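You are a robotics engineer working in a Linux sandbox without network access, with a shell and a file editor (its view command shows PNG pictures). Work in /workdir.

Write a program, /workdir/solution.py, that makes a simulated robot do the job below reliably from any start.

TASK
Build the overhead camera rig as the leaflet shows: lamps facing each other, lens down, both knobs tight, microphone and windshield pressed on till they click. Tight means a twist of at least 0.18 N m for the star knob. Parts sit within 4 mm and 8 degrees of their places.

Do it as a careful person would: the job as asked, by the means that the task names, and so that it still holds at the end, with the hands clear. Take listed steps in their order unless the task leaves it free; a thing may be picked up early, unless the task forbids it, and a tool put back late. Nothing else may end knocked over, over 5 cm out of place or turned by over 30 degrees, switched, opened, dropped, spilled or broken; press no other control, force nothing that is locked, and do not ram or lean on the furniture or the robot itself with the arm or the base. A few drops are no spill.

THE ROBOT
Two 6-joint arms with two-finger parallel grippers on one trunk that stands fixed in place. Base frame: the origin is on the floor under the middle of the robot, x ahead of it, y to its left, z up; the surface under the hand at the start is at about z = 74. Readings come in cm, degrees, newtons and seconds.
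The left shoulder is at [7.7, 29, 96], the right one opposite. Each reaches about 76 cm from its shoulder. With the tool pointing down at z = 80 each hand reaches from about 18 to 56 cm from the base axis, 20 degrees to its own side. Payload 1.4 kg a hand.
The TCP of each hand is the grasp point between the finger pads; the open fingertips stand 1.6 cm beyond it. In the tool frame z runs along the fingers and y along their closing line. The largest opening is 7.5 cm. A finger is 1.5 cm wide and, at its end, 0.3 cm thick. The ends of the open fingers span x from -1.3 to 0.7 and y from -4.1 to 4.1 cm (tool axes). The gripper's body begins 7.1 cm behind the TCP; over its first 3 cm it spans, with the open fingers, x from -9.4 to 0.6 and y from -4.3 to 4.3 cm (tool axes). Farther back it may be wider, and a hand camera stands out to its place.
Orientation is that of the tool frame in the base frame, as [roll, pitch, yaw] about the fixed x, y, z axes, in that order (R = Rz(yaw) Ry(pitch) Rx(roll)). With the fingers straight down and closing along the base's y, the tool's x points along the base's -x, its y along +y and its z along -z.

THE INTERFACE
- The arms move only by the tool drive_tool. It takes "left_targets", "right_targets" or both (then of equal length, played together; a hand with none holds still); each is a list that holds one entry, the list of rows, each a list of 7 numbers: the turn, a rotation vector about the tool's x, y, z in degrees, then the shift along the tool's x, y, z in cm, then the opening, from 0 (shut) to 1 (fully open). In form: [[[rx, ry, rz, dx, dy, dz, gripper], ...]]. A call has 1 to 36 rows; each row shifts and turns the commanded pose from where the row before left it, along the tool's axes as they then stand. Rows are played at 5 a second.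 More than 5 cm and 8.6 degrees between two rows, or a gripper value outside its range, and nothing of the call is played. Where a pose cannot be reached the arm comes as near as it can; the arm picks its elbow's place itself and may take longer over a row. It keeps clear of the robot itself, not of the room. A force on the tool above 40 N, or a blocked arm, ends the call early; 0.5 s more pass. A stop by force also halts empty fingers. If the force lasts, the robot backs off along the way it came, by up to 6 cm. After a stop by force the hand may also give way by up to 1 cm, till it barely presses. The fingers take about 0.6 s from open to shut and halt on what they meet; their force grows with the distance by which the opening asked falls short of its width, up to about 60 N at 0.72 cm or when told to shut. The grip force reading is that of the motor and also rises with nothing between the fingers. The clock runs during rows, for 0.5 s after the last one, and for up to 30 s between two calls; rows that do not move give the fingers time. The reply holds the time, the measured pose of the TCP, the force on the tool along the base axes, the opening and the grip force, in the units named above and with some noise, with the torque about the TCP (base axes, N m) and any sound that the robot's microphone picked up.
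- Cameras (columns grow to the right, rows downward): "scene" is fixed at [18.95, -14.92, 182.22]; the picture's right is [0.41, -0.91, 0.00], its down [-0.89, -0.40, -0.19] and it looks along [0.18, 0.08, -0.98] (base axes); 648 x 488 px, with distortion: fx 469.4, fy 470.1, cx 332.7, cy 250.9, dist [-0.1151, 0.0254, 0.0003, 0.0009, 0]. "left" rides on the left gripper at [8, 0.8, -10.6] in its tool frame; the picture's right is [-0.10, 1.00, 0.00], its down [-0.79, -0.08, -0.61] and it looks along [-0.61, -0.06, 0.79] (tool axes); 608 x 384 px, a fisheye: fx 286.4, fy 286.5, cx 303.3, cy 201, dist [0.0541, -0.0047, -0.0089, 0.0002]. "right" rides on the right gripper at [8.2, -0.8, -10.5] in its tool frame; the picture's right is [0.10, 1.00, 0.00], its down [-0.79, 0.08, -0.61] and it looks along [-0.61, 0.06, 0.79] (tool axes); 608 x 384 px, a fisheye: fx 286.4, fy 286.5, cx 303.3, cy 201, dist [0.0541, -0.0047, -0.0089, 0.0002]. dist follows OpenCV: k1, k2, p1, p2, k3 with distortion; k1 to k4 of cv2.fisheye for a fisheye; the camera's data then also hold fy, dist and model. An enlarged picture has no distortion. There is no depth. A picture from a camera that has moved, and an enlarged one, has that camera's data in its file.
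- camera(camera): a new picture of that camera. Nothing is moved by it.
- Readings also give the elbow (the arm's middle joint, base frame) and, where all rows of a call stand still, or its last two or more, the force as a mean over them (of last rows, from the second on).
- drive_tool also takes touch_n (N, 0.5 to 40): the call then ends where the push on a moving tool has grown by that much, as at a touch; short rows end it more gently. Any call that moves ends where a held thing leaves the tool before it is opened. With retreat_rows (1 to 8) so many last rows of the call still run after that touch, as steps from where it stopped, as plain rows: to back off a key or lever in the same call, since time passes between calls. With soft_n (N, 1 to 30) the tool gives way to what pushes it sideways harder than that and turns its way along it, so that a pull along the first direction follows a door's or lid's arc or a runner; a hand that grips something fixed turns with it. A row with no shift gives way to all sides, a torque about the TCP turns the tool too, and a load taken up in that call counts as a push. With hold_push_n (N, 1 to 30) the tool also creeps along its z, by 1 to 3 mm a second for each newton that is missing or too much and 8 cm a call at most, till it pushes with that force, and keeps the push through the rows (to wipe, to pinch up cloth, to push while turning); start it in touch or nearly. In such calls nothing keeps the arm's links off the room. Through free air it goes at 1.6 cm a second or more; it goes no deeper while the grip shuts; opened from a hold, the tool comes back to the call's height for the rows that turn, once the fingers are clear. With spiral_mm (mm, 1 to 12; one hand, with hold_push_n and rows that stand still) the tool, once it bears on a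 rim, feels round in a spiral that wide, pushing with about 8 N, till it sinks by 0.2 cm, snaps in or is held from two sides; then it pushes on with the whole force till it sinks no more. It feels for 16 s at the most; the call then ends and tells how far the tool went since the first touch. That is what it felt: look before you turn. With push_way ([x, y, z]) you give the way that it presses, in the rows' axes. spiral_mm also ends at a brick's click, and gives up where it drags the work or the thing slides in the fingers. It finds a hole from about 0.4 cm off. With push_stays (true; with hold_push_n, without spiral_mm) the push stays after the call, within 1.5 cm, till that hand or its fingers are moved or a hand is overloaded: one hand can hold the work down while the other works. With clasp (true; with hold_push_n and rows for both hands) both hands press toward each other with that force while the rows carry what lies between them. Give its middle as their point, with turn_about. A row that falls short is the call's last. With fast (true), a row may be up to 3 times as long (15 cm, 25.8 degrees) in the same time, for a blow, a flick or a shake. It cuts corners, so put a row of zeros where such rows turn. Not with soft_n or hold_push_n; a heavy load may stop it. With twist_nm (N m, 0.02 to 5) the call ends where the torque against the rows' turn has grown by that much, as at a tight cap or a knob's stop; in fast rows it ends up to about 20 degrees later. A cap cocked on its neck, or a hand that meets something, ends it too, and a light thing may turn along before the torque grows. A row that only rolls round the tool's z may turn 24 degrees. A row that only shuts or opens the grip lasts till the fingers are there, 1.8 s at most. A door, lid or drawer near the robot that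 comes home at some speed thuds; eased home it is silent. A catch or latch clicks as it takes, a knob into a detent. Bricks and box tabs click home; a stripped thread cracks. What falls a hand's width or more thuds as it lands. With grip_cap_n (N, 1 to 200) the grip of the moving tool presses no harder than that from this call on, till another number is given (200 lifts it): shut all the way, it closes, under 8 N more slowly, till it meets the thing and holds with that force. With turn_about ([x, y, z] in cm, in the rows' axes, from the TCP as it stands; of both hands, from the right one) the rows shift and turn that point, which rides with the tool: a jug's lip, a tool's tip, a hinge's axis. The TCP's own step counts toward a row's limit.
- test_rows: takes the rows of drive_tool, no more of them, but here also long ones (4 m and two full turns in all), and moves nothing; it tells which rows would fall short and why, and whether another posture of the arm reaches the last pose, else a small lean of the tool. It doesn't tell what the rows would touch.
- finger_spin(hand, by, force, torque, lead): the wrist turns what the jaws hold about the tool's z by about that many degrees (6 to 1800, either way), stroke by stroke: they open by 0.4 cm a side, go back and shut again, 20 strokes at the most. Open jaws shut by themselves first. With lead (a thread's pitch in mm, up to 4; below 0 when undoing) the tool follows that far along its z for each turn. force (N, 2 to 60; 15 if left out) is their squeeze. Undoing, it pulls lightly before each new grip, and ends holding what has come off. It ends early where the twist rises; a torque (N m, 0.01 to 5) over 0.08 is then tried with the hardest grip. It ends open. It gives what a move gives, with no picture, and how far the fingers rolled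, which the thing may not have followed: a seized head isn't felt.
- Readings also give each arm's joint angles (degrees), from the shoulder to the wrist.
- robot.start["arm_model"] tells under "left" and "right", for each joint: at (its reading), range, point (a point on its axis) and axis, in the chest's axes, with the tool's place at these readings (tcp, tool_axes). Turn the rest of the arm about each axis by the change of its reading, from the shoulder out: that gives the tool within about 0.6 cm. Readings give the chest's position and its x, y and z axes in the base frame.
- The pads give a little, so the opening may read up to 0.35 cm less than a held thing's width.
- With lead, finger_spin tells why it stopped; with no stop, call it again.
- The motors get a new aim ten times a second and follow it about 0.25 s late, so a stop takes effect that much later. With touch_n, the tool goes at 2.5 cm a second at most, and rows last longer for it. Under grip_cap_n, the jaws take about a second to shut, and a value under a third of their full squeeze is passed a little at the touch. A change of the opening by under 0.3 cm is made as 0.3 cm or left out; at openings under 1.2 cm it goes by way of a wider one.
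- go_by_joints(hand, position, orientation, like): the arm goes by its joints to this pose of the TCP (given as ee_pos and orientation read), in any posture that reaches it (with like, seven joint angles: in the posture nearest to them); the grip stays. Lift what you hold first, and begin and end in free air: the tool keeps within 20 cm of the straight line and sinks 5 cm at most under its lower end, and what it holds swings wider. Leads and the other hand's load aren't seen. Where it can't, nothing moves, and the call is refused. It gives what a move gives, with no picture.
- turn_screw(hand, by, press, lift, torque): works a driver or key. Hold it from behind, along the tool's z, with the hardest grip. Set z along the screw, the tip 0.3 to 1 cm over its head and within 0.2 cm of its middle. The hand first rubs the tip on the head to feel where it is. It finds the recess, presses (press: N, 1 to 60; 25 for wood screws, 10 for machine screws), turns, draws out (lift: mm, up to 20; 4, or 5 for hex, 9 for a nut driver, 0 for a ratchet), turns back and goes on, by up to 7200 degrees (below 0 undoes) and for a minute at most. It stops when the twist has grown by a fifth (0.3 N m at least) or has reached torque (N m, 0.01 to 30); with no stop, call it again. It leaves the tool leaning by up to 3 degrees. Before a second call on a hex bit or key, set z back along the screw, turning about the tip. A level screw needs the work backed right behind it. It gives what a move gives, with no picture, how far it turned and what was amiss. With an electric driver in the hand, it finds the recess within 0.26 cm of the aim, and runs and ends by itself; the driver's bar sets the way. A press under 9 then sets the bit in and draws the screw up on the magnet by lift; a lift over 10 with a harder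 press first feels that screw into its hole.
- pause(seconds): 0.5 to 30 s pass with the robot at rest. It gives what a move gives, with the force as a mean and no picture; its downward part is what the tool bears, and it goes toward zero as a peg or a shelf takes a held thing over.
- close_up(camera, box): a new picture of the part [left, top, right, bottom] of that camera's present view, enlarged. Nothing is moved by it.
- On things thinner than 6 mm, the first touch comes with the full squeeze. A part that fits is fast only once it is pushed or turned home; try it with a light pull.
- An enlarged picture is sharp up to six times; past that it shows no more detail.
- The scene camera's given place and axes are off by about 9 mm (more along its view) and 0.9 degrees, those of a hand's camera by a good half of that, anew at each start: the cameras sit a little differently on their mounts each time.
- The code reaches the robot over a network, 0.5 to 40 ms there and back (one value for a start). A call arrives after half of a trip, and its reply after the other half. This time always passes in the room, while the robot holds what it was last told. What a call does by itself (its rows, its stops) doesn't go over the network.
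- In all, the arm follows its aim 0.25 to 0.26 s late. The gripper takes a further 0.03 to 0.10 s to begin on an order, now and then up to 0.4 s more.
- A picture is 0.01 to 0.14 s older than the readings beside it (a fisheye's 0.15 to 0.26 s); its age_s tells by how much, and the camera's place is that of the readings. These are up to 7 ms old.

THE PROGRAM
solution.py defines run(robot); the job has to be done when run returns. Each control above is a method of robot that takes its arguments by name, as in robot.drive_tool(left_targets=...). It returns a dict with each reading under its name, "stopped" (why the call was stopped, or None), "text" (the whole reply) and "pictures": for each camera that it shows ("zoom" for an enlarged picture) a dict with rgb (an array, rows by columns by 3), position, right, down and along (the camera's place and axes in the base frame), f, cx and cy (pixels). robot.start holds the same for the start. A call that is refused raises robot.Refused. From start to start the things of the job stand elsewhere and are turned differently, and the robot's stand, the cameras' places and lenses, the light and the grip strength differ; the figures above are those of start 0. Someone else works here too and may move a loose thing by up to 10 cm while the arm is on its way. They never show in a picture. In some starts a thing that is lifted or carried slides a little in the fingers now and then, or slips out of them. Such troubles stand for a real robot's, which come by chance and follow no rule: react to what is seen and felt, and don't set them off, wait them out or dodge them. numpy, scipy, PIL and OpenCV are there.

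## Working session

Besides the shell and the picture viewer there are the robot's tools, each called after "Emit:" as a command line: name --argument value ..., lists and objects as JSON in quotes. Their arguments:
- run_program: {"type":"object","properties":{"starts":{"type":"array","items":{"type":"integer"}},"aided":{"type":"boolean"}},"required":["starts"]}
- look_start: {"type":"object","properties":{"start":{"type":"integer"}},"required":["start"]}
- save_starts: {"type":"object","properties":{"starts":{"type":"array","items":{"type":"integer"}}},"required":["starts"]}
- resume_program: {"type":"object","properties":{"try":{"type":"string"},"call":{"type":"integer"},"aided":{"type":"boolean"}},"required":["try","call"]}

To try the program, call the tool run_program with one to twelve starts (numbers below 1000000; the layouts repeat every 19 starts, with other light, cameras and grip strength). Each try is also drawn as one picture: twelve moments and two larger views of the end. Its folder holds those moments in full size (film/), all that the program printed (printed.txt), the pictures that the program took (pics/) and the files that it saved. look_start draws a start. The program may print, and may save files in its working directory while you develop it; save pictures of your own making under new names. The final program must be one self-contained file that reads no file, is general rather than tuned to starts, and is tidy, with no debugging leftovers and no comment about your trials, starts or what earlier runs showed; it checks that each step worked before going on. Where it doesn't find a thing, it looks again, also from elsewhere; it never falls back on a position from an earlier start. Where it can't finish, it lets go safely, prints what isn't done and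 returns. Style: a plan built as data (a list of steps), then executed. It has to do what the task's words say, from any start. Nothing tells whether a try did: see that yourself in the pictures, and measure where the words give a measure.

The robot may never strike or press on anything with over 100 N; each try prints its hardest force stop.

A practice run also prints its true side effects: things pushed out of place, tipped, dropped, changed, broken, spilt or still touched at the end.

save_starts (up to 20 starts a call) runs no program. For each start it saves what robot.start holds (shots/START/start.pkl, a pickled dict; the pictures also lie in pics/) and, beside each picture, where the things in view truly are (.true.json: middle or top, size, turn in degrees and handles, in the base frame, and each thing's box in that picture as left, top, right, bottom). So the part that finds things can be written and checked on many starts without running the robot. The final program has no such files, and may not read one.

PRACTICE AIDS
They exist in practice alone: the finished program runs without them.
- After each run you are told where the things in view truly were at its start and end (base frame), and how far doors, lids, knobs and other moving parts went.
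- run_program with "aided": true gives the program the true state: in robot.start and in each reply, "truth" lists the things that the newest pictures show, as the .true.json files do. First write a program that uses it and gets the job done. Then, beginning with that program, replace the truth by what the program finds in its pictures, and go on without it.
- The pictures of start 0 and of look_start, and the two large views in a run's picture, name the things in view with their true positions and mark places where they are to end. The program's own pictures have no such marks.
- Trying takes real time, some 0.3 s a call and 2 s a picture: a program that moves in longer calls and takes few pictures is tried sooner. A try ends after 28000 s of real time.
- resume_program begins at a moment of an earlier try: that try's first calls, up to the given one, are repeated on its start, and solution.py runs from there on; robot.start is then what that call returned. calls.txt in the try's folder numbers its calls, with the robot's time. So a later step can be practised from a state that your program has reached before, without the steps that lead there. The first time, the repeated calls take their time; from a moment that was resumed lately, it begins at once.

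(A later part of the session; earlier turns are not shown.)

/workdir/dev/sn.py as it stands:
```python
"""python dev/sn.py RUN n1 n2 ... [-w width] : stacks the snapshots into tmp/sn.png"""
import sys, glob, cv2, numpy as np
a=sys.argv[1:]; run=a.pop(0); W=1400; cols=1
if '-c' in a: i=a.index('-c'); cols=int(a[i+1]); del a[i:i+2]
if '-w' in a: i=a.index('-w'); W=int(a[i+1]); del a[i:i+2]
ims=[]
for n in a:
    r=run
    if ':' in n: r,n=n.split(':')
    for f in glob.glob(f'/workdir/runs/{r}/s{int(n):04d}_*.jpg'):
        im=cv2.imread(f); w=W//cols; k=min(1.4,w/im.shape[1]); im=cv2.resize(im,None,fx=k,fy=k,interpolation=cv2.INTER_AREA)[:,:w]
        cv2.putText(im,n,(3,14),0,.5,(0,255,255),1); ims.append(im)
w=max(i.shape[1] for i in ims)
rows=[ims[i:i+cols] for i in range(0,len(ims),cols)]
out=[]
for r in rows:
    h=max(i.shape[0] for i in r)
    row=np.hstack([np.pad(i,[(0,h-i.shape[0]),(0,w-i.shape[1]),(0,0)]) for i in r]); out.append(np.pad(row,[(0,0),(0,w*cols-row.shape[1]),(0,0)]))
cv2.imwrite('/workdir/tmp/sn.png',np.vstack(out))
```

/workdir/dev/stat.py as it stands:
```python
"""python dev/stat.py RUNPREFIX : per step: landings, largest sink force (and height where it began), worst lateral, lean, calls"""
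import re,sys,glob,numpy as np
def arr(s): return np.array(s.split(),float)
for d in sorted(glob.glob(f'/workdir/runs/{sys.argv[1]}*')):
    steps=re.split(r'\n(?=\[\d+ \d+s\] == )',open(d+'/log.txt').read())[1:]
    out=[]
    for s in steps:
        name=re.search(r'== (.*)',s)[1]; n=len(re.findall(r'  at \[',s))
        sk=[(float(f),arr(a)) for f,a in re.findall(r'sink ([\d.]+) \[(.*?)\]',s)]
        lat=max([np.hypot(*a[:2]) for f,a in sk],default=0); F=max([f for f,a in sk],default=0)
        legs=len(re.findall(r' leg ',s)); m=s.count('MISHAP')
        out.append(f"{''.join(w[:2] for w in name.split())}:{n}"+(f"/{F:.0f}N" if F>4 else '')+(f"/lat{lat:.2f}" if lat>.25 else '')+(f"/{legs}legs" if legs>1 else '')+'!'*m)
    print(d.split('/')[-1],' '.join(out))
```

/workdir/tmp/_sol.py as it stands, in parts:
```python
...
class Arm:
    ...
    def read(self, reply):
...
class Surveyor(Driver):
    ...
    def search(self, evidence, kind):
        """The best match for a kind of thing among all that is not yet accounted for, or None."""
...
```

View /workdir/tmp/a.png

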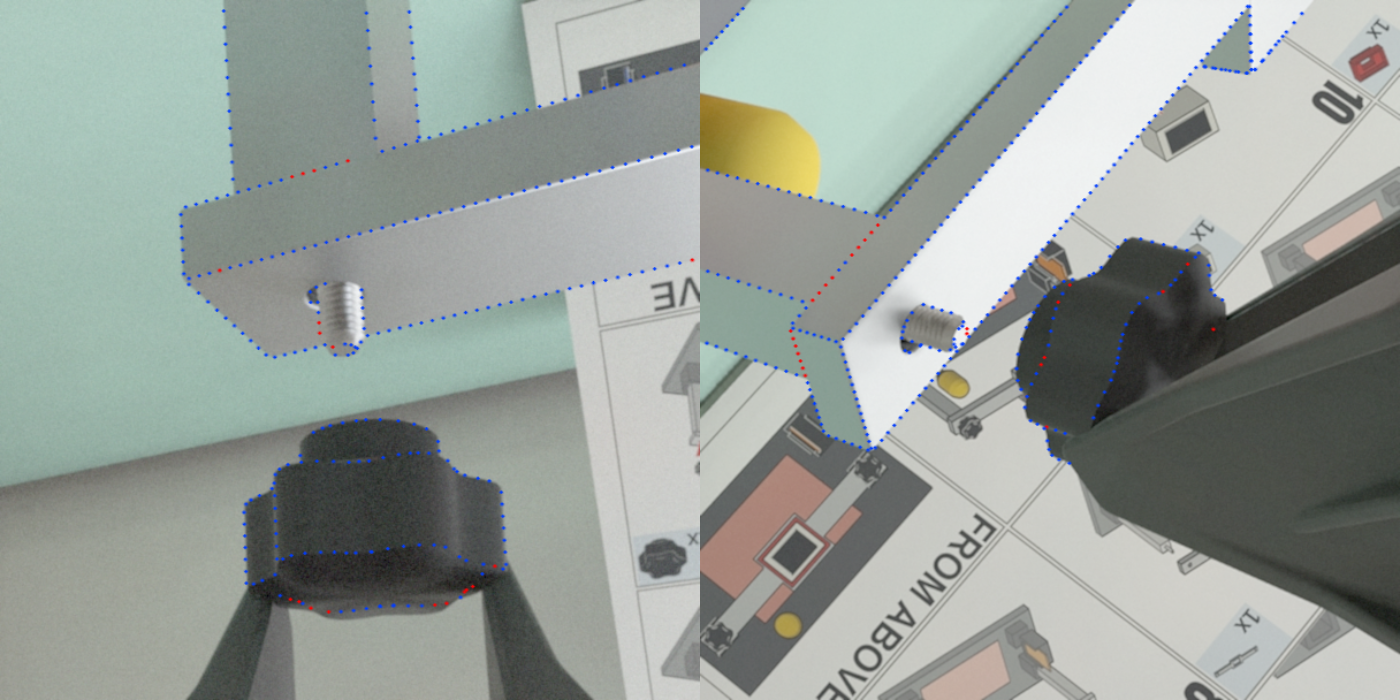

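```bash
cd /workdir && cat > tmp/u9.py <<'E'
import glob,re,numpy as np
np.set_printoptions(precision=2,suppress=True)
D={}
for d in sorted(glob.glob('runs/029*')):
    L=open(d+'/log.txt').read()
    for name,c,p,l in re.findall(r'measure ([a-z ]+) \[(\S+)[^\]]*\] (\S+) .*\n(?=(.*))',L):
        D.setdefault((name,'lash' in l),[]).append((float(c),float(p)))
for k,v in sorted(D.items()): print(k,len(v),np.percentile(v,[0,3,10,50],axis=0).T.ravel())
E
python tmp/u9.py; python dev/stat.py 029 | cut -c1-260 | grep -A6 -E "123" | head -20; grep -n "==" runs/029_start123/log.txt | head -5
```

```text
('blue filter', False) 33 [0.66 0.67 0.68 0.83 0.49 0.65 0.68 0.79]
('blue filter', True) 47 [0.62 0.71 0.75 0.82 0.58 0.61 0.72 0.78]
('camera', False) 35 [0.44 0.48 0.62 0.89 0.41 0.48 0.6  0.81]
('camera', True) 71 [0.53 0.54 0.59 0.7  0.28 0.32 0.38 0.65]
('cradle', False) 24 [0.82 0.83 0.86 0.93 0.79 0.79 0.8  0.85]
('cradle', True) 33 [0.85 0.86 0.86 0.89 0.56 0.64 0.72 0.84]
('cross bar', False) 35 [0.75 0.8  0.83 0.91 0.69 0.71 0.79 0.86]
('cross bar', True) 54 [0.75 0.81 0.84 0.89 0.42 0.67 0.68 0.78]
('lamp', False) 93 [0.29 0.32 0.52 0.88 0.21 0.24 0.47 0.79]
('lamp', True) 101 [0.72 0.83 0.85 0.89 0.61 0.65 0.69 0.77]
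('microphone', False) 42 [0.68 0.72 0.74 0.77 0.68 0.7  0.73 0.77]
('microphone', True) 50 [0.56 0.6  0.65 0.77 0.56 0.6  0.65 0.74]
('orange filter', False) 34 [0.47 0.73 0.78 0.82 0.47 0.7  0.73 0.8 ]
('orange filter', True) 46 [0.67 0.68 0.7  0.79 0.67 0.68 0.7  0.77]
('post', False) 69 [0.43 0.85 0.87 0.9  0.29 0.79 0.83 0.89]
('post', True) 127 [0.72 0.76 0.81 0.88 0.69 0.72 0.77 0.87]
('star knob', False) 82 [0.4  0.47 0.52 0.61 0.4  0.46 0.5  0.58]
('star knob', True) 183 [0.51 0.53 0.56 0.63 0.26 0.34 0.4  0.58]
('windshield', False) 40 [0.   0.01 0.67 0.83 0.   0.01 0.67 0.83]
('windshield', True) 51 [0.69 0.71 0.73 0.76 0.53 0.69 0.72 0.76]
029_start123 mi:2/18N/lat0.35 wi:1/18N/lat0.40/2legs! rila:1/lat0.27/3legs! lela:0!!!!!!!!
029_start124 mi:2/11N/2legs wi:1/18N/lat0.40/2legs rila:1 lela:1/12N blfi:1 orfi:2/7N ripo:1 lepo:1 crba:1 rikn:40!!!!!!!!
029_start126 mi:1/18N/lat0.41/2legs wi:1/18N/lat0.30 rila:1/12N lela:1/12N blfi:1 orfi:2/7N ripo:1 lepo:4/10N/lat0.34! crba:1/8N rikn:1 lekn:6 cr:1/5N ca:1/5N/lat0.27
029_start128 mi:2/11N/lat0.27 wi:1/11N rila:1 lela:1/12N blfi:1/17N/lat0.36 orfi:4/17N/lat0.29 ripo:2 lepo:3 crba:1 rikn:40/5legs!!!!!!!!
029_start131 mi:2/11N/2legs wi:3/18N/2legs rila:1/2legs lela:2 blfi:1/22N/lat0.38 orfi:3 ripo:41/2legs!! lepo:2 crba:1/2legs rikn:2 lekn:3 cr:1 ca:2/6N!
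57:[59 44s] == microphone
103:[111 129s] == windshield
161:[204 234s] == right lamp
239:[300 344s] == left lamp
```

```bash
cd /workdir && dev/st 029_start123 204 345 'lash|lookout|settle|trials|score' | cut -c1-190; ls runs/029_start123/film; cat runs/029_start123/printed.txt
```

```text
204 == right lamp
208 measure lamp [.9 .8] .88 moved [-.06 -.14 -.01 .02 -.3 -1.52] right [-.08 .06 -.24 .38 .48 -.02]
208 leg right 6.26 width 5.0 lean 50.02 50.0 hold [-. .61 6.56] via [50. -38. 74.]
212 measure lamp [.89 .87] .89 moved [.09 -.17 -.01 .07 .02 .1] right [-.03 .07 .09 -.05 -.26 -.15]
217 shut 4.98 for 5.0
218 best pose 1.51
219 >> heard: thud | stopped in row 7 (right hand): the held thing left the tool; the commanded pose is now the measured one
219 MISHAP the arm was stopped: stopped in row 7 (right hand): the held thing left the tool; the commanded pose is now the measured one
224 measure lamp [.86 .] .84 moved [-.32 -.03 . -.14 -.1 .24] left [-.2 -.18 -.01 .37 -.61 -.58]
224 leg left 4.02 width 5.0 lean .14 .0 hold [-. -.1 6.7] via [28. -8. 74.]
228 measure lamp [.92 .88] .92 moved [.16 -.07 . -.01 .03 -.16] left [-.05 -.04 .12 .11 -.06 .03]
232 shut 4.94 for 5.0
233 best pose .4
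238 measure lamp [.31 .82] .31 moved [. -.16 -.11 -2.58 .36 .06] left [.02 -.02 .11 .32 -.11 -.18] right [-.21 .04 .23 .04 .01 -.06]
242 measure lamp [.89 .9] .87 moved [-.04 .12 -2.45 .55 .58 .24] left [-.03 .04 .12 .39 -.09 .03] right [-.22 -.02 .24 .02 .01 -.13]
250 measure lamp [.82 .85] .68 moved [.26 -.09 . . .1 .02] right [.06 -.03 .06 -.14 -.14 .07]
250 leg right 1.2 width 5.0 lean .1 .0 hold [-. -.1 6.7] via None
254 measure lamp [.91 .8] .91 moved [-.04 .08 . -.13 .06 .03] right [.03 .03 .03 .06 -.09 .06]
259 shut 4.93 for 5.0
260 best pose .36
266 measure lamp [.9 .92] .78 moved [.06 .2 .05 .46 -.59 .03] left [-.02 .17 .32 .03 .28 .19] right [-. -.07 -. -.3 .01 .05]
271 measure lamp [.87 .91] .77 moved [.02 .01 -.02 -.01 -.21 -.22] left [-.03 -.02 .06 -.03 .01 .1] right [-.02 . -.03 -.17 .07 -.05]
271 line up .9 [-.07 .05 2.4 .15 -.17 .03] [-.01 .02 .02 -.07 -.04 -.18]
276 at [.05 .14 .88 .08 .19 -.13] [-.6 . 1.2]
280 measure lamp [.84 .87] .75 moved [-. .01 . .04 .06 .02] left [-.02 -.01 .05 -.05 .05 -.01] right [.13 .03 .08 -.07 .21 .09]
281 sink 1.0 [.1 .06 .09 -.04 .35 -.19] [-1. -.7 1.7]
282 sink 3.4 [.11 .14 .04 .11 .26 -.19] [.8 1.2 5.7]
287 measure lamp [.8 .87] .77 moved [-. -.01 . -.07 -.04 -.16] left [-.01 -. .02 -.03 -. -.01] right [-.06 -.04 -.03 .03 .01 -.02]
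287 sunk [.01 .02 .26 -.24 .57 -.33] 0
288 sink 1.0 [.18 .11 .09 .08 .09 -.25] [1.9 1.4 5.2]
289 sink 3.4 [.15 .23 .09 .2 -.03 -.05] [2.5 2. 6.]
294 measure lamp [.88 .89] .78 moved [. -.01 -.01 -.18 . -.05] left [. -. .01 -.03 -.04 -.02] right [.02 -.01 -.01 .02 -.14 .04]
294 sunk [.01 .04 .07 -.07 .34 -.24] 0
300 measure lamp [.9 .89] .82 moved [-.01 .01 -.02 -.01 .17 -.68] left [.02 -. -.01 . -.05 -.] right [-.11 .01 .02 .07 -.12 -.06]
300 seated [-. .04 .04 -.08 .51 -.91]
300 == left lamp
338 rig .84 .67 [.01 -.01 -. -. . -.06]
338 lamp [64.36 -37.52] .47
341 measure lamp [.68 .] .46 moved [.43 . -.05 -.06 2.22 -.08] right [-.03 .22 -.18 -.29 -.02 -.09]
341 MISHAP the left lamp is out of reach
00_0s.png
01_22s.png
02_86s.png
03_111s.png
04_160s.png
05_206s.png
06_292s.png
07_363s.png
08_537s.png
09_685s.png
10_922s.png
11_1006s.png
windshield: the windshield is no longer where it was
right lamp: the arm was stopped: stopped in row 7 (right hand): the held thing left the tool; the commanded pose is now the measured one
left lamp: the left lamp is out of reach
left lamp: the left lamp is out of reach
left lamp: the lamp is no longer where it was
left lamp: the left lamp is out of reach
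left lamp: the lamp is no longer where it was
left lamp: the lamp is no longer where it was
left lamp: the left lamp is out of reach
left lamp: the lamp is no longer where it was
Not done: left lamp, blue filter, orange filter, right post, left post, cross bar, right knob, left knob, cradle, camera
```

View /workdir/runs/029_start123/film.png

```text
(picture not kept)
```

```bash
cd /workdir && cat > tmp/u10.py <<'E'
import glob,re,numpy as np,sys
for d in sorted(glob.glob('runs/'+(sys.argv[1] if len(sys.argv)>1 else '02[5-9]')+'*')):
    L=open(d+'/log.txt').read().split('\n'); out=[]; n=0; step=''
    for i,l in enumerate(L):
        if '==' in l: step=l.split('== ')[1]
        if re.search(r' shut \S+ for',l): n+=1
        if '>>' in l and ('left the tool' in l or 'thud' in l): out.append(f"{l.split()[0][1:]}:#{n} {step} {'OUT' if 'left the' in l else 'thud'}")
        m=re.search(r'measure ([a-z ]+) \[(\S+).* moved \[([^\]]*)\]',l)
        if m and 'lash' in L[i+1]:
            v=np.array(m[3].split(),float)
            if np.linalg.norm(v[:3])>.75 or np.linalg.norm(v[3:5])>9: out.append(f"{l.split()[0][1:]}:#{n} {m[1]} {np.linalg.norm(v[:3]):.1f}cm {np.linalg.norm(v[3:5]):.0f}d")
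    print(d[5:],n,'|',' ; '.join(out[:9]))
E
python tmp/u10.py; dev/st 029_start123 340 700 'lash|lookout|settle|trials|score|locate' | cut -c1-150 | head -40
```

```text
025_start101 0 | 
025_start103 0 | 
025_start104 0 | 
025_start105 0 | 
025_start95 0 | 
025_start96 0 | 
025_start97 0 | 
025_start99 0 | 
026_start11 6 | 
026_start13 3 | 
026_start15 0 | 
026_start18 16 | 1213:#13 right knob OUT
027_start12 0 | 
027_start14 0 | 
027_start16 0 | 
027_start17 0 | 
027_start52 0 | 
027_start54 0 | 
027_start55 0 | 
027_start56 0 | 
028_start11 16 | 
028_start13 9 | 
028_start15 15 | 
028_start18 10 | 
028_start21 11 | 1344:#11 cross bar OUT
028_start24 16 | 
029_start114 16 | 
029_start115 15 | 
029_start117 11 | 555:#11 star knob 0.6cm 11d ; 566:#11 star knob 1.0cm 1d ; 769:#11 star knob 0.8cm 2d ; 1046:#11 right knob thud ; 1047:#11 right knob thud
029_start118 16 | 
029_start120 15 | 
029_start121 15 | 
029_start122 16 | 956:#14 camera 0.8cm 3d
029_start123 5 | 219:#3 right lamp OUT ; 242:#4 lamp 2.5cm 1d
029_start124 12 | 1130:#12 right knob thud ; 1131:#12 right knob thud
029_start126 14 | 
029_start128 14 | 967:#11 star knob 0.2cm 9d ; 1040:#11 star knob 0.5cm 13d
029_start131 18 | 477:#10 right post OUT ; 481:#10 post 1.4cm 4d ; 489:#10 post 2.2cm 9d ; 495:#10 post 1.6cm 6d ; 501:#10 post 0.9cm 3d ; 569:#10 post 0.9cm 2d ; 572:#10 post 0.8cm 2d ; 645:#10 post 0.8cm 4d ; 682:#10 post 1.1cm 4d
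341 measure lamp [.68 .] .46 moved [.43 . -.05 -.06 2.22 -.08] right [-.03 .22 -.18 -.29 -.02 -.09]
341 MISHAP the left lamp is out of reach
372 rig .87 .76 [-. -.04 -. . . .13]
372 lamp [64.39 -37.64] .25
375 measure lamp [.52 .] .52 moved [.39 . -.01 -.05 1.61 -.04] right [-.09 .09 -.23 -.28 -.18 .02]
377 measure lamp [.59 .] .52 moved [.17 . -. -.02 .13 .06] right [-.04 .03 -.09 -.16 -.14 .01]
377 MISHAP the left lamp is out of reach
414 rig .84 .53 [.01 -.02 -. -. . -.02]
414 lamp [65.54 -36.82] .19
417 measure lamp [.29 .] .24 moved [-.15 .13 -. . -.01 7.89] right [.01 -.02 .02 -. -.01 -.01]
419 measure lamp [.35 .] .33 moved [-.05 -.23 -. .02 -.02 11.3] right [.01 -.03 .02 .01 -.04 -.03]
419 MISHAP the lamp is no longer where it was
450 rig .86 .55 [-.02 -.07 -. -. . -.08]
450 lamp [64.22 -37.56] .18
453 measure lamp [.53 .] .53 moved [.58 . -.03 -.12 2.96 -.06] right [-. .19 -.27 -.33 -.13 -.11]
455 measure lamp [.61 .] .61 moved [.22 .01 .1 -.11 .55 .07] right [-.01 .11 -.16 -.31 -.09 -.08]
455 MISHAP the left lamp is out of reach
490 rig .79 .47 [-.13 -.05 . . . -.05]
490 lamp [67.84 -26.05] .22
493 measure lamp [.38 .62] .38 moved [.06 .03 .42 -.04 -3.36 .14] right [-.01 -.13 -.13 .2 . -.12]
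495 measure lamp [.41 .61] .39 moved [.05 .03 .4 -.05 -3.23 .13] right [-.03 -.13 -.14 .26 .11 -.05]
495 MISHAP the lamp is no longer where it was
534 rig .91 .82 [-.02 -.05 -. -. . -.05]
534 lamp [65.46 -36.53] .12
537 measure lamp [.35 .] .21 moved [-.04 -.04 -. -.02 .06 -.22] right [.02 -.05 .04 -.01 -.07 -.04]
539 measure lamp [.32 .] .25 moved [-3.05 .71 4.69 11.07 83.53 -12.28] right [-.01 .02 . -.05 .04 .03]
539 MISHAP the lamp is no longer where it was
578 rig .91 .77 [.02 -.05 -. -. . -.05]
578 lamp [64.34 -37.56] .1
581 measure lamp [.58 .] .51 moved [.41 .01 .01 -.08 3.51 -.11] right [-.03 .25 -.21 -.38 -.01 -.09]
583 measure lamp [.66 .] .5 moved [.17 . .04 -.1 .12 .04] right [-.01 .09 -.07 -.23 .06 .01]
583 MISHAP the left lamp is out of reach
620 rig .84 .58 [.06 -.07 -. -. -. -.03]
620 lamp [65.51 -36.44] .08
623 measure lamp [.34 .] .23 moved [.03 -.11 . -.01 -. 3.54] right [-. .01 -.01 .02 -.01 -.01]
625 measure lamp [.31 .] .24 moved [.03 -.11 . -.01 -. 3.51] right [-. .01 -.01 .02 -.01 -.02]
625 MISHAP the lamp is no longer where it was
```

```bash
cd /workdir && dev/st 029_start131 462 520 'lash|lookout|settle|trials|score|locate' | cut -c1-170; echo; dev/st 029_start131 680 1000 'lash|lookout|settle|trials|score|locate|measure|line up| at ' | cut -c1-170 | head -30; echo; dev/st 026_start18 1195 1216 'lash|lookout|settle|trials|score|locate' | cut -c1-170; echo;  dev/st 028_start21 1330 1346 'lash|lookout|settle|trials|score|locate' | cut -c1-170; python dev/sn.py 029_start131 481 489 501 -w 1500
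```

```text
464 measure post [.89 .93 .84] .89 moved [-.01 .02 .05 .15 .01 -.41] left [.06 .06 .21 .15 -.09 -.03]
464 leg right 4.07 width 2 lean 49.85 50.0 hold [-.91 . 14.06] via None
471 measure post [.94 .95 .95] .92 moved [. -.05 -.02 -.3 -.11 .17] left [-.2 -.09 .31 .23 .06 .01] right [-.03 -.08 -.05 .2 .02 -.11]
476 shut 1.93 for 2
477 >> stopped in row 7 (right hand): the held thing left the tool; the commanded pose is now the measured one
477 MISHAP the arm was stopped: stopped in row 7 (right hand): the held thing left the tool; the commanded pose is now the measured one
477 best pose 1.26
481 measure post [.76 .78] .76 moved [-1.38 .03 -.24 -1.44 4.2 .52] left [.08 -.11 .28 .08 -.11 -.03]
487 measure post [.43 .81] .29 moved [.16 .04 .02 .7 8.86 3.47] left [.04 -.06 .13 .08 -.14 .]
489 measure post [.86 .82] .86 moved [-2.07 . -.88 1.54 9.08 .07] left [.03 -.06 .11 .07 -.14 .01]
489 line up .9 [1.61 .57 6.37 1.07 -3.35 -.33] [-2.02 .03 -.99 1.56 9.08 .2]
495 measure post [.76 .8] .76 moved [-1.54 -.07 -.42 .42 5.82 .11] left [.01 -.03 .05 . -.04 -.01]
495 line up .6 [.95 .39 5.18 .51 -1.83 .09] [-1.53 -.06 -.47 .41 5.82 .14]
501 measure post [.76 .87] .69 moved [-.87 -.06 -.35 .95 3.14 .18] left [.01 -.02 .02 -.01 -.02 -.]
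501 line up .6 [.24 .16 4.66 .21 -.6 .29] [-.87 -.06 -.36 .94 3.15 .19]
504 at [.12 -.06 3.98 .01 -.98 -.02] [.6 . 16.6]
508 at [.01 -.04 4.04 .37 -.84 .03] [1.3 .9 15.7]
515 at [.05 -.05 3.99 .13 -.86 .37] [1.8 .4 16.]
519 at [.14 .07 3.98 .49 -1.26 -.18] [.6 .8 17.]

873 MISHAP the post does not go into its seat
874 best pose 5.37
917 rig .74 .58 [.21 -.09 -. . -. .09]
917 post block [50.73 20.29] .5
917 post [52.05 23.28] .78
920 leg right 5.18 width 2 lean 29.97 60.0 hold [-.96 . 7.7] via None
929 shut 1.93 for 2
930 best pose 1.76
951 sink 1.0 [-.06 .02 2. .25 .32 .21] [-1.5 1. -1.1]
952 sink 1.0 [-.13 -.08 .97 .15 .31 .22] [.4 .2 -.1]
953 sink 1.0 [-.09 -.09 .08 .16 .2 .22] [-.3 -.2 .6]
954 sink 3.4 [.17 -.12 .08 .41 -.6 -.29] [2.9 -1.6 6.2]
960 sunk [.03 .04 .17 .82 -.56 -.44] 0
966 seated [.02 .02 -.02 .32 -.24 .09]
966 == left post
970 leg left 2.31 width 2 lean 19.51 20.0 hold [-.45 . 10.38] via None
978 shut 1.93 for 2
979 best pose .74

1196 stroke 1653.22 [-.02 -.26 .3 -.91 -.4 -94.63] [-.15 -.06 .01] 2.72
1202 stroke 1773.47 [-.02 -.27 .32 -.72 -.28 -95.11] [-.18 -.04 .03] 2.73
1207 stroke 1893.29 [-.05 -.29 .38 -1. -.51 -94.73] [-.1 . .01] 2.71
1211 MISHAP row 1 steps farther than a row can; nothing moved
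1212 best pose 1.48
1213 >> heard: thud, thud | stopped in row 11 (right hand): the held thing left the tool; the commanded pose is now the measured one
1213 best pose 1.97
1215 MISHAP the star knob is not seen in the hand

1342 >> the right upper arm leant on something, up to 6 N
1344 >> the right upper arm leant on something, up to 6 N | heard: thud, thud | stopped in row 5 (right hand): the held thing left the tool; the commanded pose is now the
1344 MISHAP the arm was stopped: stopped in row 5 (right hand): the held thing left the tool; the commanded pose is now the measured one
```

View /workdir/tmp/sn.png

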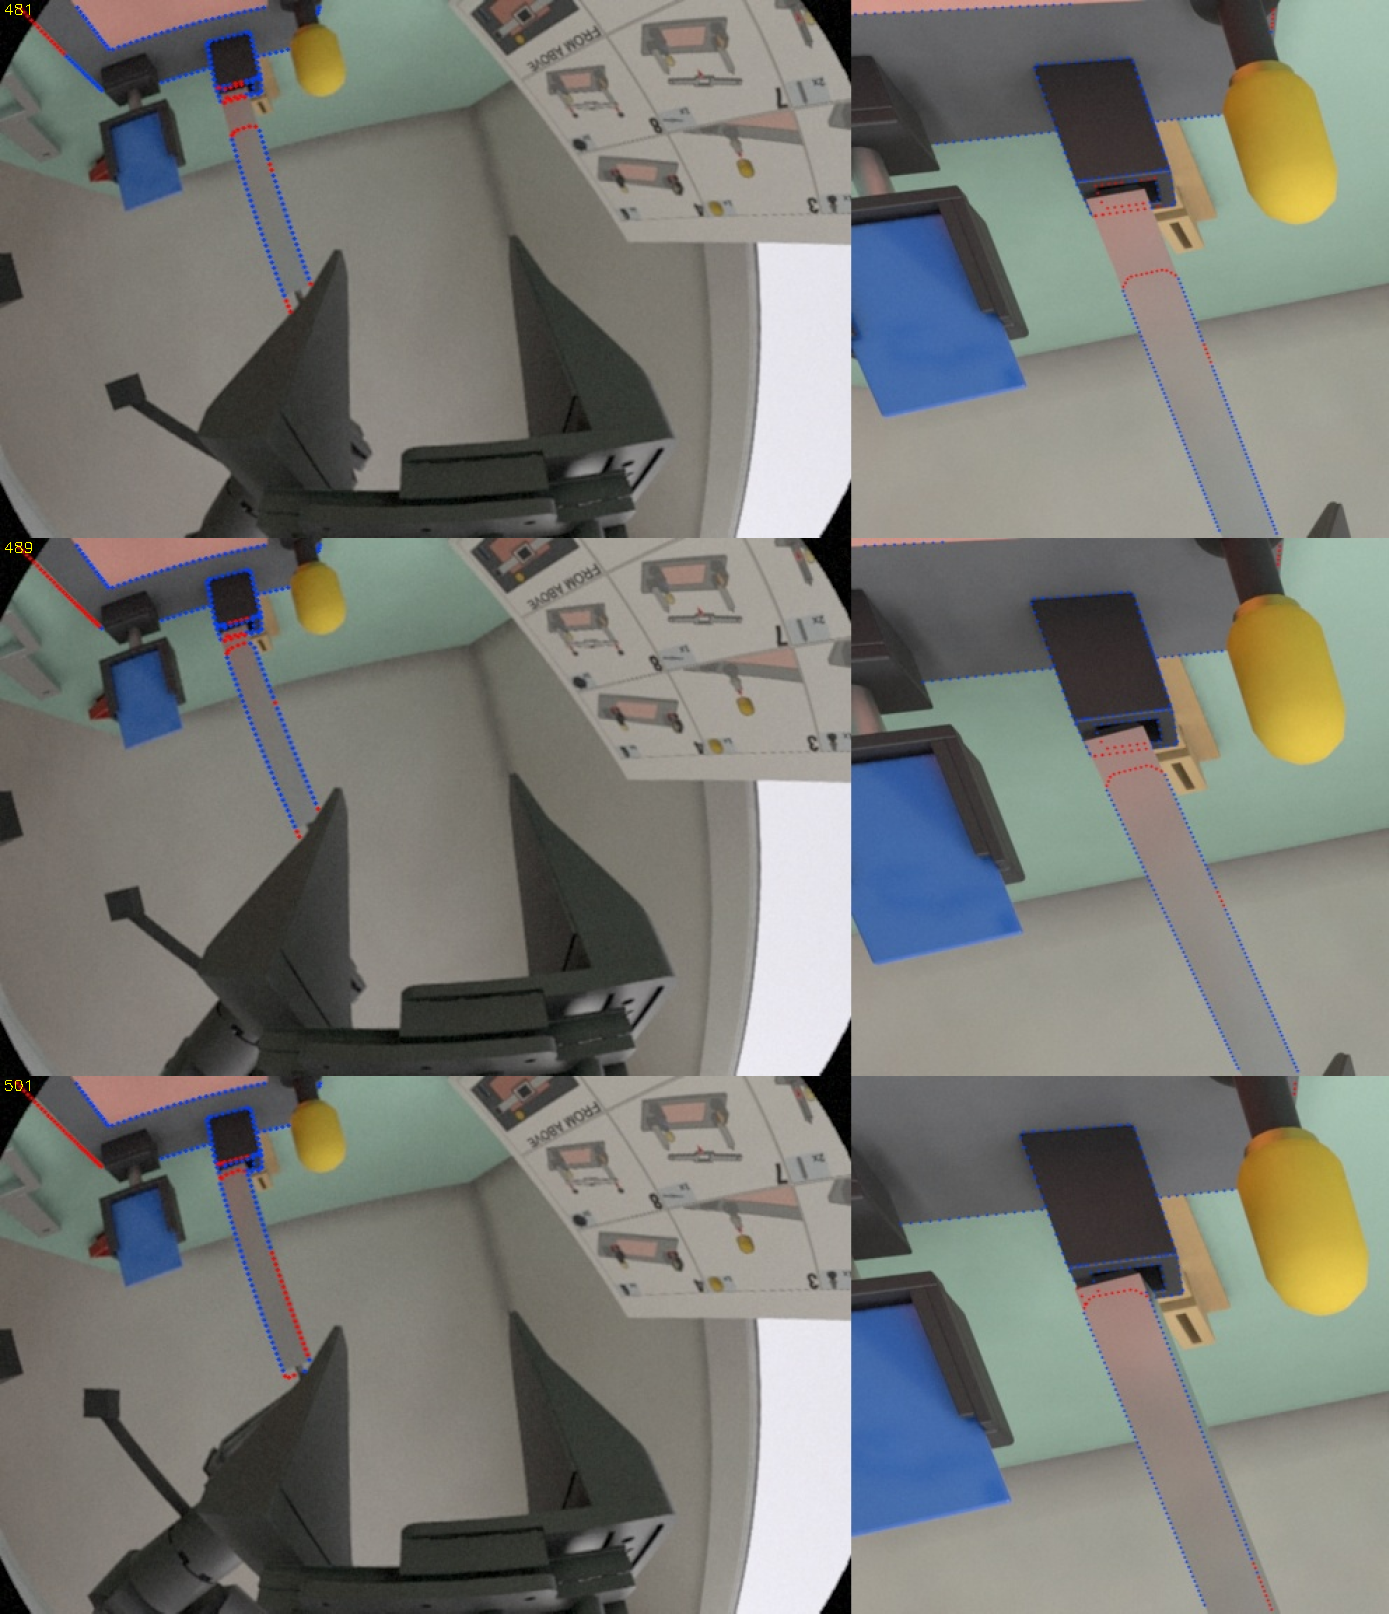

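```bash
cd /workdir && grep -n MISHAP runs/029_start{115,121,122,126,131,114,118,120}/log.txt | cut -c1-200; X='lash|lookout|settle|trials|score|locate'; dev/st 029_start121 495 552 $X | cut -c1-230; echo; dev/st 029_start122 800 1010 $X | cut -c1-130
```

```text
runs/029_start115/log.txt:63:[71 76s] MISHAP the fingers missed the microphone
runs/029_start121/log.txt:287:[330 363s] MISHAP the orange filter is no longer where it was
runs/029_start121/log.txt:428:[531 565s] MISHAP the arm was stopped: stopped in row 4 (right hand): the force on the tool passed its limit at 47 N (the readings are from after the stop); the commanded
runs/029_start122/log.txt:655:[901 1231s] MISHAP the camera does not go home
runs/029_start122/log.txt:781:[1066 1437s] MISHAP the camera does not go into its seat
runs/029_start126/log.txt:413:[477 468s] MISHAP the post does not go home
runs/029_start131/log.txt:396:[477 512s] MISHAP the arm was stopped: stopped in row 7 (right hand): the held thing left the tool; the commanded pose is now the measured one
runs/029_start131/log.txt:834:[873 921s] MISHAP the post does not go into its seat
runs/029_start131/log.txt:1259:[1561 1966s] MISHAP the camera does not go home
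runs/029_start120/log.txt:114:[128 154s] MISHAP the windshield is no longer where it was
496 measure post [.91 .88] .91 moved [. .01 . .03 . .02] left [-.01 .03 .01 -.09 . -.1] right [-.02 .05 -.01 .13 .04 .01]
496 line up .9 [-.06 .11 4.79 .18 .14 .17] [.01 .04 -. .09 .01 .14]
501 at [-.01 .13 3.34 -.04 .12 .01] [.5 .7 .7]
505 measure post [.92 .96] .92 moved [.03 -. .01 .01 -.15 -.19] left [.07 -.1 -.03 -.06 -.14 .16] right [. .04 -.06 .21 .04 -.01]
506 sink 1.0 [-.01 .01 2.21 .21 .07 -.08] [.7 -1. -.5]
507 sink 1.0 [-. .03 1.35 .11 -.07 -.11] [-.1 . .8]
508 sink 1.0 [.03 .02 .51 .12 -.17 -.1] [-.2 -.7 1.]
509 sink 1.0 [.09 .02 -.08 .09 -.1 -.11] [5.2 -3.8 1.7]
510 sink 3.4 [.08 -. -.01 -.05 -.09 .06] [.6 -.8 3.7]
515 measure post [.87 .93] .87 moved [.03 .01 -. .08 -.1 -.2] left [.07 -.1 -.07 -.07 .05 .04] right [. .06 -.07 .2 .01 -.03]
515 sunk [-.01 .04 -.05 .17 -.16 -.15] 0
521 measure post [.91 .94] .91 moved [.01 -.03 .02 -.21 .19 -.1] left [-.1 .19 .03 -.02 -.05 -.2] right [.05 -. -.12 .08 -.12 -.11]
521 seated [. . -.04 -.04 .03 -.26]
521 == cross bar
525 measure cross bar [.9 .83] .9 moved [.06 .05 .01 -. -.01 -.11] right [-.26 .18 .25 -.06 -.17 -.1]
525 leg right 3.89 width 5.5 lean 10.04 10.0 hold [.07 . 1.86] via None
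529 measure cross bar [.92 .84] .91 moved [-.05 -.09 -. -.01 -.03 .08] right [-.01 -.01 .04 .07 .01 .02]
531 >> stopped in row 4 (right hand): the force on the tool passed its limit at 47 N (the readings are from after the stop); the commanded pose is now the measured one
531 MISHAP the arm was stopped: stopped in row 4 (right hand): the force on the tool passed its limit at 47 N (the readings are from after the stop); the commanded pose i
535 measure cross bar [.9 .88] .9 moved [.04 .06 . -.04 -.01 -.] right [.03 -.02 .02 .01 -.04 .01]
535 leg right 3.89 width 5.5 lean 9.99 10.0 hold [.07 . 1.86] via None
539 measure cross bar [.91 .84] .91 moved [-.04 -.06 -. -.01 -.02 .01] right [-. -.02 .07 .11 -.02 .01]
541 shut 5.56 for 5.5
542 best pose 1.0
549 measure cross bar [.9 .74 .84 .88] .8 moved [.03 -.02 . 1.08 -.31 -.02] left [.04 -.07 .25 -.01 -.09 -.03] right [-.05 . .08 -. .04 .04]

800 == cradle
804 measure cradle [.9 .85] .9 moved [.05 .01 . -.08 -.07 .09] right [-.01 .01 -.01 .01 .06 .05]
804 leg right 3.8 width 4.9 lean 25.04 25.0 hold [.17 . 3.02] via None
808 measure cradle [.92 .64] .79 moved [.05 .25 . .05 .03 .32] right [-.02 -.02 .04 -.05 .06 -.04]
813 shut 4.8 for 4.9
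814 best pose 1.81
820 measure cradle [.92 .78 .78] .88 moved [-.18 -.04 .06 -.03 -.11 -.15] left [-.08 -.1 .09 -.19 .09 .08] right [-.02 .04 .02 .09
825 measure cradle [.89 .9 .79] .89 moved [-.01 -.01 . -.02 .04 -.05] left [.05 -.02 -.03 -.05 -.06 -.05] right [-.06 .03 .01 .01 
825 line up .9 [-.13 .01 1.72 -.53 -.08 .23] [-.15 .01 -.04 -.26 .04 -.19]
831 measure cradle [.89 .84 .78] .89 moved [. -. -.01 .03 .11 .02] left [-.04 . .01 .02 .05 .05] right [.08 -.04 .08 .17 .18 -.19]
831 line up .6 [-.01 .04 1.45 .03 -.17 -.14] [-. -.05 -.04 -.05 .18 .28]
833 at [.23 -.15 .03 . -.63 -.05] [-1.7 -.2 -.5]
837 measure cradle [.89 .88 .79] .86 moved [.01 . .05 .11 -.24 .02] left [.04 .02 -.02 .05 -.05 -.03] right [.01 .05 . .03 -.16 .0
838 sink 1.0 [.04 -.04 .04 .25 -.16 -.01] [2. .5 3.3]
839 sink 3.4 [.06 -.06 .03 .22 -.1 -.02] [1.6 .5 5.]
845 measure cradle [.9 .86 .79] .9 moved [.01 .03 -.07 .7 -.18 -.07] left [. -. . -. -.03 -.] right [-.02 -.02 -.04 -.03 .02 .11]
845 sunk [.03 -.01 .09 1.98 .3 -.21] 0
851 measure cradle [.94 .89 .86] .9 moved [-.02 -.04 -.07 -2.13 -.28 .14] left [.04 -.01 .02 -.04 -.06 -.08] right [.07 -. .11 .11
851 seated [.01 -.06 .01 -.15 .02 -.06]
851 == camera
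855 measure camera [.79 .] .79 moved [.11 -.12 . .06 .08 -.44] left [-. .01 -.02 .05 -.12 .11]
855 leg left 5.02 width 5.8 lean 54.93 55.0 hold [-. -.33 3.66] via None
859 measure camera [.74 .4] .74 moved [-. .2 . -.13 .16 .09] left [.06 -.05 .04 .04 .19 -.12]
864 shut 5.76 for 5.8
865 best pose 2.13
871 measure camera [.69 .87 .81] .38 moved [-.06 .42 .56 1.34 1.41 .98] left [.1 -.13 .09 -.11 .25 .19] right [-.1 .03 -.03 .05 .0
876 measure camera [.78 .9 .8] .39 moved [.02 -.05 . -.3 -.21 -.3] left [.01 -.06 -.03 -.11 .04 .11] right [-.01 .02 .04 . .03 .01
876 line up .9 [-.02 .01 2.22 .52 -.45 .24] [.05 -.07 .01 -.17 -.19 -.28]
880 at [.13 .11 .47 .32 .07 -.01] [1.5 -3.2 2.3]
884 measure camera [.65 .86 .78] .56 moved [.01 -.08 .04 -2.13 -.09 -.5] left [.02 -.02 .04 .05 -.04 .04] right [-.02 -.01 -.01 .1
885 sink 1.0 [.09 .14 .48 .61 .16 .13] [1.3 -5.2 2.5]
886 sink 3.4 [.12 .13 .49 .67 .16 .12] [-1.1 -1. 4.5]
887 sink 5 [.15 .07 .49 .27 .08 .06] [-2.1 .6 4.]
892 measure camera [.66 .84 .81] .33 moved [-.01 .1 -.03 1.98 -.12 .7] left [-.02 . . -.02 -.09 -.] right [.03 -.02 .01 -.12 -.12 
892 sunk [.07 .17 .56 2.75 -.06 1.] 0
893 sink 1.0 [.03 .09 .44 1.37 .05 .51] [-3. 3.1 .8]
894 sink 3.4 [.08 .09 .44 .58 -.03 .05] [-2.8 2.1 2.3]
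895 sink 6.5 [.14 .12 .45 .51 -.06 -.08] [-.3 -.8 6.6]
900 measure camera [.59 .83 .81] .57 moved [. -.19 .09 -4.05 .36 -.93] left [-.02 -.06 -.01 .27 -.07 -.11] right [.03 -.08 -.04 -.
900 sunk [.06 -.1 .58 -3.35 .85 -.83] 0
901 MISHAP the camera does not go home
902 best pose inf
902 best pose 3.49
909 measure camera [.58 .89 .8] .39 moved [-.02 .26 -.09 4.29 .09 1.04] left [.09 -.15 -. -.11 .29 .21] right [-.08 .05 .02 .03 .0
914 measure camera [.76 .92 .8] .3 moved [. .02 -. .14 .17 -.65] left [.06 -.05 -.02 .03 .08 .06] right [.01 .02 .03 -.1 -.03 -.01
914 line up .9 [-.07 .08 1.94 .2 .11 .19] [.02 -.03 -.04 .34 .18 -.66]
916 at [.04 -.05 .44 .3 .11 .07] [-3.4 3.9 .2]
920 measure camera [.53 .9 .79] .5 moved [.04 -.33 .14 -6.22 -.49 -1.51] left [-.07 -.04 .03 .15 -.25 -.16] right [.02 -.09 -.05 -
924 at [.12 .05 .56 .3 .42 -.11] [.6 -1.5 2.5]
928 measure camera [.65 .78 .79] .5 moved [. .22 -.12 4.98 -.33 .39] left [.03 -.02 .02 -.09 -. .02] right [. . -.03 .13 .03 .05]
935 at [.09 -.02 .49 .07 -.11 .05] [1.7 -3.1 2.5]
939 measure camera [.72 .83 .78] .54 moved [-.03 -.16 .09 -3.49 .48 .76] left [-.01 .03 .08 -.08 -.04 .12] right [. -.06 -.06 -.04
944 at [-.08 -.06 .52 .05 .28 -.5] [-.9 -1. .7]
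948 measure camera [.62 .83 .79] .43 moved [.1 -.53 -.25 1.37 -.21 .23] left [.05 .02 -.11 .09 . -.07] right [.04 -.07 .06 -.1 -.0
956 measure camera [.68 .87 .8] .35 moved [-.08 .77 .17 3.12 -.2 -.18] left [-.06 -.06 .03 -.08 .24 .19] right [-.01 .11 .08 .06 -
956 line up .9 [-.02 -.09 1.58 -.28 .28 -.05] [-.07 .89 .19 2.87 -.28 -.71]
963 measure camera [.73 .89 .79] .32 moved [-.01 -.04 -. -.43 .1 .19] left [.01 .02 .11 -.04 .23 .05] right [.04 .05 .02 .02 -.1 -
963 line up .6 [.05 -.04 1.59 .07 -.19 .35] [-.13 .1 -.09 -.56 .11 .09]
968 measure camera [.78 .9 .79] .33 moved [-.04 .04 .01 .44 .65 .19] left [-.03 -.01 -.02 -. .08 -.02] right [.03 -.02 -.02 -.01 -
968 line up .6 [.05 -.01 1.91 .25 -.34 .12] [-.03 .04 .05 .49 .6 .16]
970 at [-.01 .01 .41 .35 .29 -.16] [.8 -2. 1.9]
974 measure camera [.56 .86 .79] .47 moved [.15 -.3 .04 -4.47 -2.49 -2.41] left [-.11 -.09 .08 -.01 -.27 -.18] right [-.04 -.08 -.
980 at [.27 -.13 .44 -.13 -.38 -.33] [.6 -.6 .8]
984 measure camera [.63 .79 .8] .48 moved [-.1 .22 -.02 3.53 1.5 1.34] left [.05 .08 -.04 -.05 -.02 -.04] right [.01 -.06 -.05 -.0
988 at [-.19 -.02 .41 -.34 .3 .09] [-4.3 5.8 -.7]
992 measure camera [.57 .8 .81] .42 moved [.07 -.22 .05 -3.95 -1.28 -1.13] left [-.02 -.04 .06 .18 .01 -.07] right [.04 -.03 -.01 
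999 at [1.11 .48 1.17 1.21 -3.2 -.31] [.6 -.9 2.3]
1007 measure camera [.53 .89 .8] .4 moved [-.04 .28 .01 6.13 .84 .38] left [.02 .21 -.11 -.05 . .06] right [-.08 .05 .1 .18 .12 -.
1007 line up .9 [-. -.03 1.9 .08 .13 .03] [-.15 .18 .04 5.73 .8 .33]
```

```bash
cd /workdir && X='lash|lookout|trials|score|locate'; dev/st 029_start121 526 541 $X | cut -c1-130;  dev/st 029_start115 60 84 $X | cut -c1-130; echo; dev/st 029_start131 1520 1600 "$X|settle" | cut -c1-130;  python dev/sn.py 029_start122 876 892 920 -w 1800
```

```text
529 measure cross bar [.92 .84] .91 moved [-.05 -.09 -. -.01 -.03 .08] right [-.01 -.01 .04 .07 .01 .02]
531 >> stopped in row 4 (right hand): the force on the tool passed its limit at 47 N (the readings are from after the stop); the c
531 MISHAP the arm was stopped: stopped in row 4 (right hand): the force on the tool passed its limit at 47 N (the readings are fr
535 measure cross bar [.9 .88] .9 moved [.04 .06 . -.04 -.01 -.] right [.03 -.02 .02 .01 -.04 .01]
535 leg right 3.89 width 5.5 lean 9.99 10.0 hold [.07 . 1.86] via None
539 measure cross bar [.91 .84] .91 moved [-.04 -.06 -. -.01 -.02 .01] right [-. -.02 .07 .11 -.02 .01]
541 shut 5.56 for 5.5
62 measure microphone [.84 .85] .84 moved [.01 .02 -.15 .3 .1 .03] right [-.1 -.18 .3 -.24 -.24 -.25]
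62 leg right 4.2 width 1.4 lean 31.96 65.0 hold [-1.22 . 5.17] via None
66 measure microphone [.78 .63] .78 moved [-.03 .14 .16 .53 -.01 .07] right [-.5 -.16 .36 .33 -.64 .36]
69 shut 1.93 for 1.4
71 MISHAP the fingers missed the microphone
74 measure microphone [.83 .68] .83 moved [. -.21 -.05 .67 -.05 .08] right [-.06 -.06 .08 .12 -.06 -.]
74 leg right 4.79 width 1.4 lean 31.9 65.0 hold [-1.22 . 5.17] via None
78 measure microphone [.76 .68] .76 moved [.02 .13 -.22 -.11 -.02 -.01] right [-.19 -.07 .12 .09 -.27 .13]
83 shut 1.28 for 1.4
84 best pose 1.69

1527 measure camera [.71 .92 .76] .65 moved [-. -.03 . -.07 .1 .24] left [-.23 -.04 .13 -.1 -.1 -.] right [.02 .02 .01 .01 -.04 -.
1527 line up .9 [-.2 -.03 1.4 -.07 .5 .42] [.06 .24 .06 .05 .15 .35]
1532 measure camera [.72 .93 .76] .66 moved [-.01 -.02 . -.07 -.21 -.35] left [-.04 .04 .05 -.25 -.02 .11] right [-.01 .03 -. .05 
1532 line up .6 [-.06 .03 1.43 .16 .05 .32] [-.02 .02 . -. -.09 -.26]
1537 at [.18 -.17 .07 -.7 -.27 -.05] [2.5 -3.4 2.]
1541 measure camera [.7 .91 .76] .7 moved [.01 .09 -. .03 -.05 .3] left [-.04 .06 -.04 -.09 -.01 -.12] right [-.02 .04 .02 .05 .05
1542 sink 1.0 [.08 -.03 .14 -.04 -.33 .08] [-.5 .3 -.1]
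1543 sink 3.4 [.06 -.14 .11 -.35 -.13 -.34] [-2.8 1.8 .2]
1544 sink 5 [.15 .01 .13 .19 -.35 .] [1.3 -2.6 4.]
1550 measure camera [.69 .92 .77] .69 moved [-. .02 -. -.06 .05 .19] left [.03 -.01 .02 -.02 . .02] right [-.01 -.01 -.02 . .03 .0
1550 sunk [.05 -.05 .45 -.04 -.33 .47] 0
1551 sink 1.0 [-.03 -.14 .06 -.06 -.08 .06] [-2.4 2.8 -1.6]
1552 sink 3.4 [.01 -.03 .02 .09 -.24 .09] [-2.2 1.4 .7]
1558 measure camera [.76 .92 .76] .73 moved [-.02 -.11 .01 -.08 .01 -.5] left [-.08 .08 .12 -.14 . -.] right [.02 -.02 .02 -.04 -.
1558 sunk [.06 .06 .97 .51 -.1 .09] 0
1561 MISHAP the camera does not go home
1562 best pose 1.91
1568 measure camera [.7 .94 .75] .63 moved [.02 .02 -. .23 .23 .74] left [.14 .1 .15 -.23 .04 .13] right [-.03 -.03 .06 -.09 .11 -
1574 measure camera [.68 .92 .76] .65 moved [-.01 .01 -. .02 -.01 -.05] left [.02 -.07 -.02 -.13 .01 .1] right [-.03 -. .02 -.01 .
1574 line up .9 [.12 .04 2.04 -.06 -.01 -.06] [.06 -.04 -.01 -.11 .16 -.01]
1578 at [.19 -.22 .16 -.86 -.35 .03] [.1 1.1 -1.5]
1582 measure camera [.72 .91 .8] .69 moved [.01 .1 . -.12 -.04 -.32] left [-.06 .07 . .36 -.08 -.24] right [-.03 -.11 .01 -.12 -.0
1583 sink 1.0 [.03 .15 .27 -.03 -.43 -.17] [7.6 -9.3 4.]
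1584 sink 3.4 [.21 .09 .15 -.08 -.34 -.09] [2.6 -2.1 3.9]
1585 sink 5 [.23 -.02 .14 -.31 -.51 .08] [-2.2 2.6 .6]
1590 measure camera [.79 .92 .77] .66 moved [-.02 -.07 .02 -.48 -.18 -.85] left [-.07 .03 .09 .17 .07 -.09] right [-.01 .01 -.03 .
1590 sunk [.05 .04 .53 -.34 -.56 -.31] 0
1591 sink 1.0 [.01 -.12 .09 -.08 -.01 -.22] [-2.2 2.2 -1.1]
1592 sink 3.4 [.1 -.03 .14 -.15 -.25 -.01] [2.4 -1.7 2.5]
1593 sink 6.5 [.14 -.09 .13 -.35 -.42 .33] [.9 -.4 4.2]
1598 measure camera [.78 .92 .76] .7 moved [-. -.02 .01 .06 -.08 -.18] left [.02 .01 -. .14 .02 .03] right [-.01 .01 .02 . .11 .08
1598 sunk [.02 -.06 .49 .21 -.47 -.47] 0
1599 sink 1.0 [-.04 -.21 .27 -.25 -.56 -.03] [-1.1 2.5 -1.5]
1600 sink 1.0 [.01 -.24 .27 -.25 -.55 -.03] [-2.2 2.6 -3.1]
```

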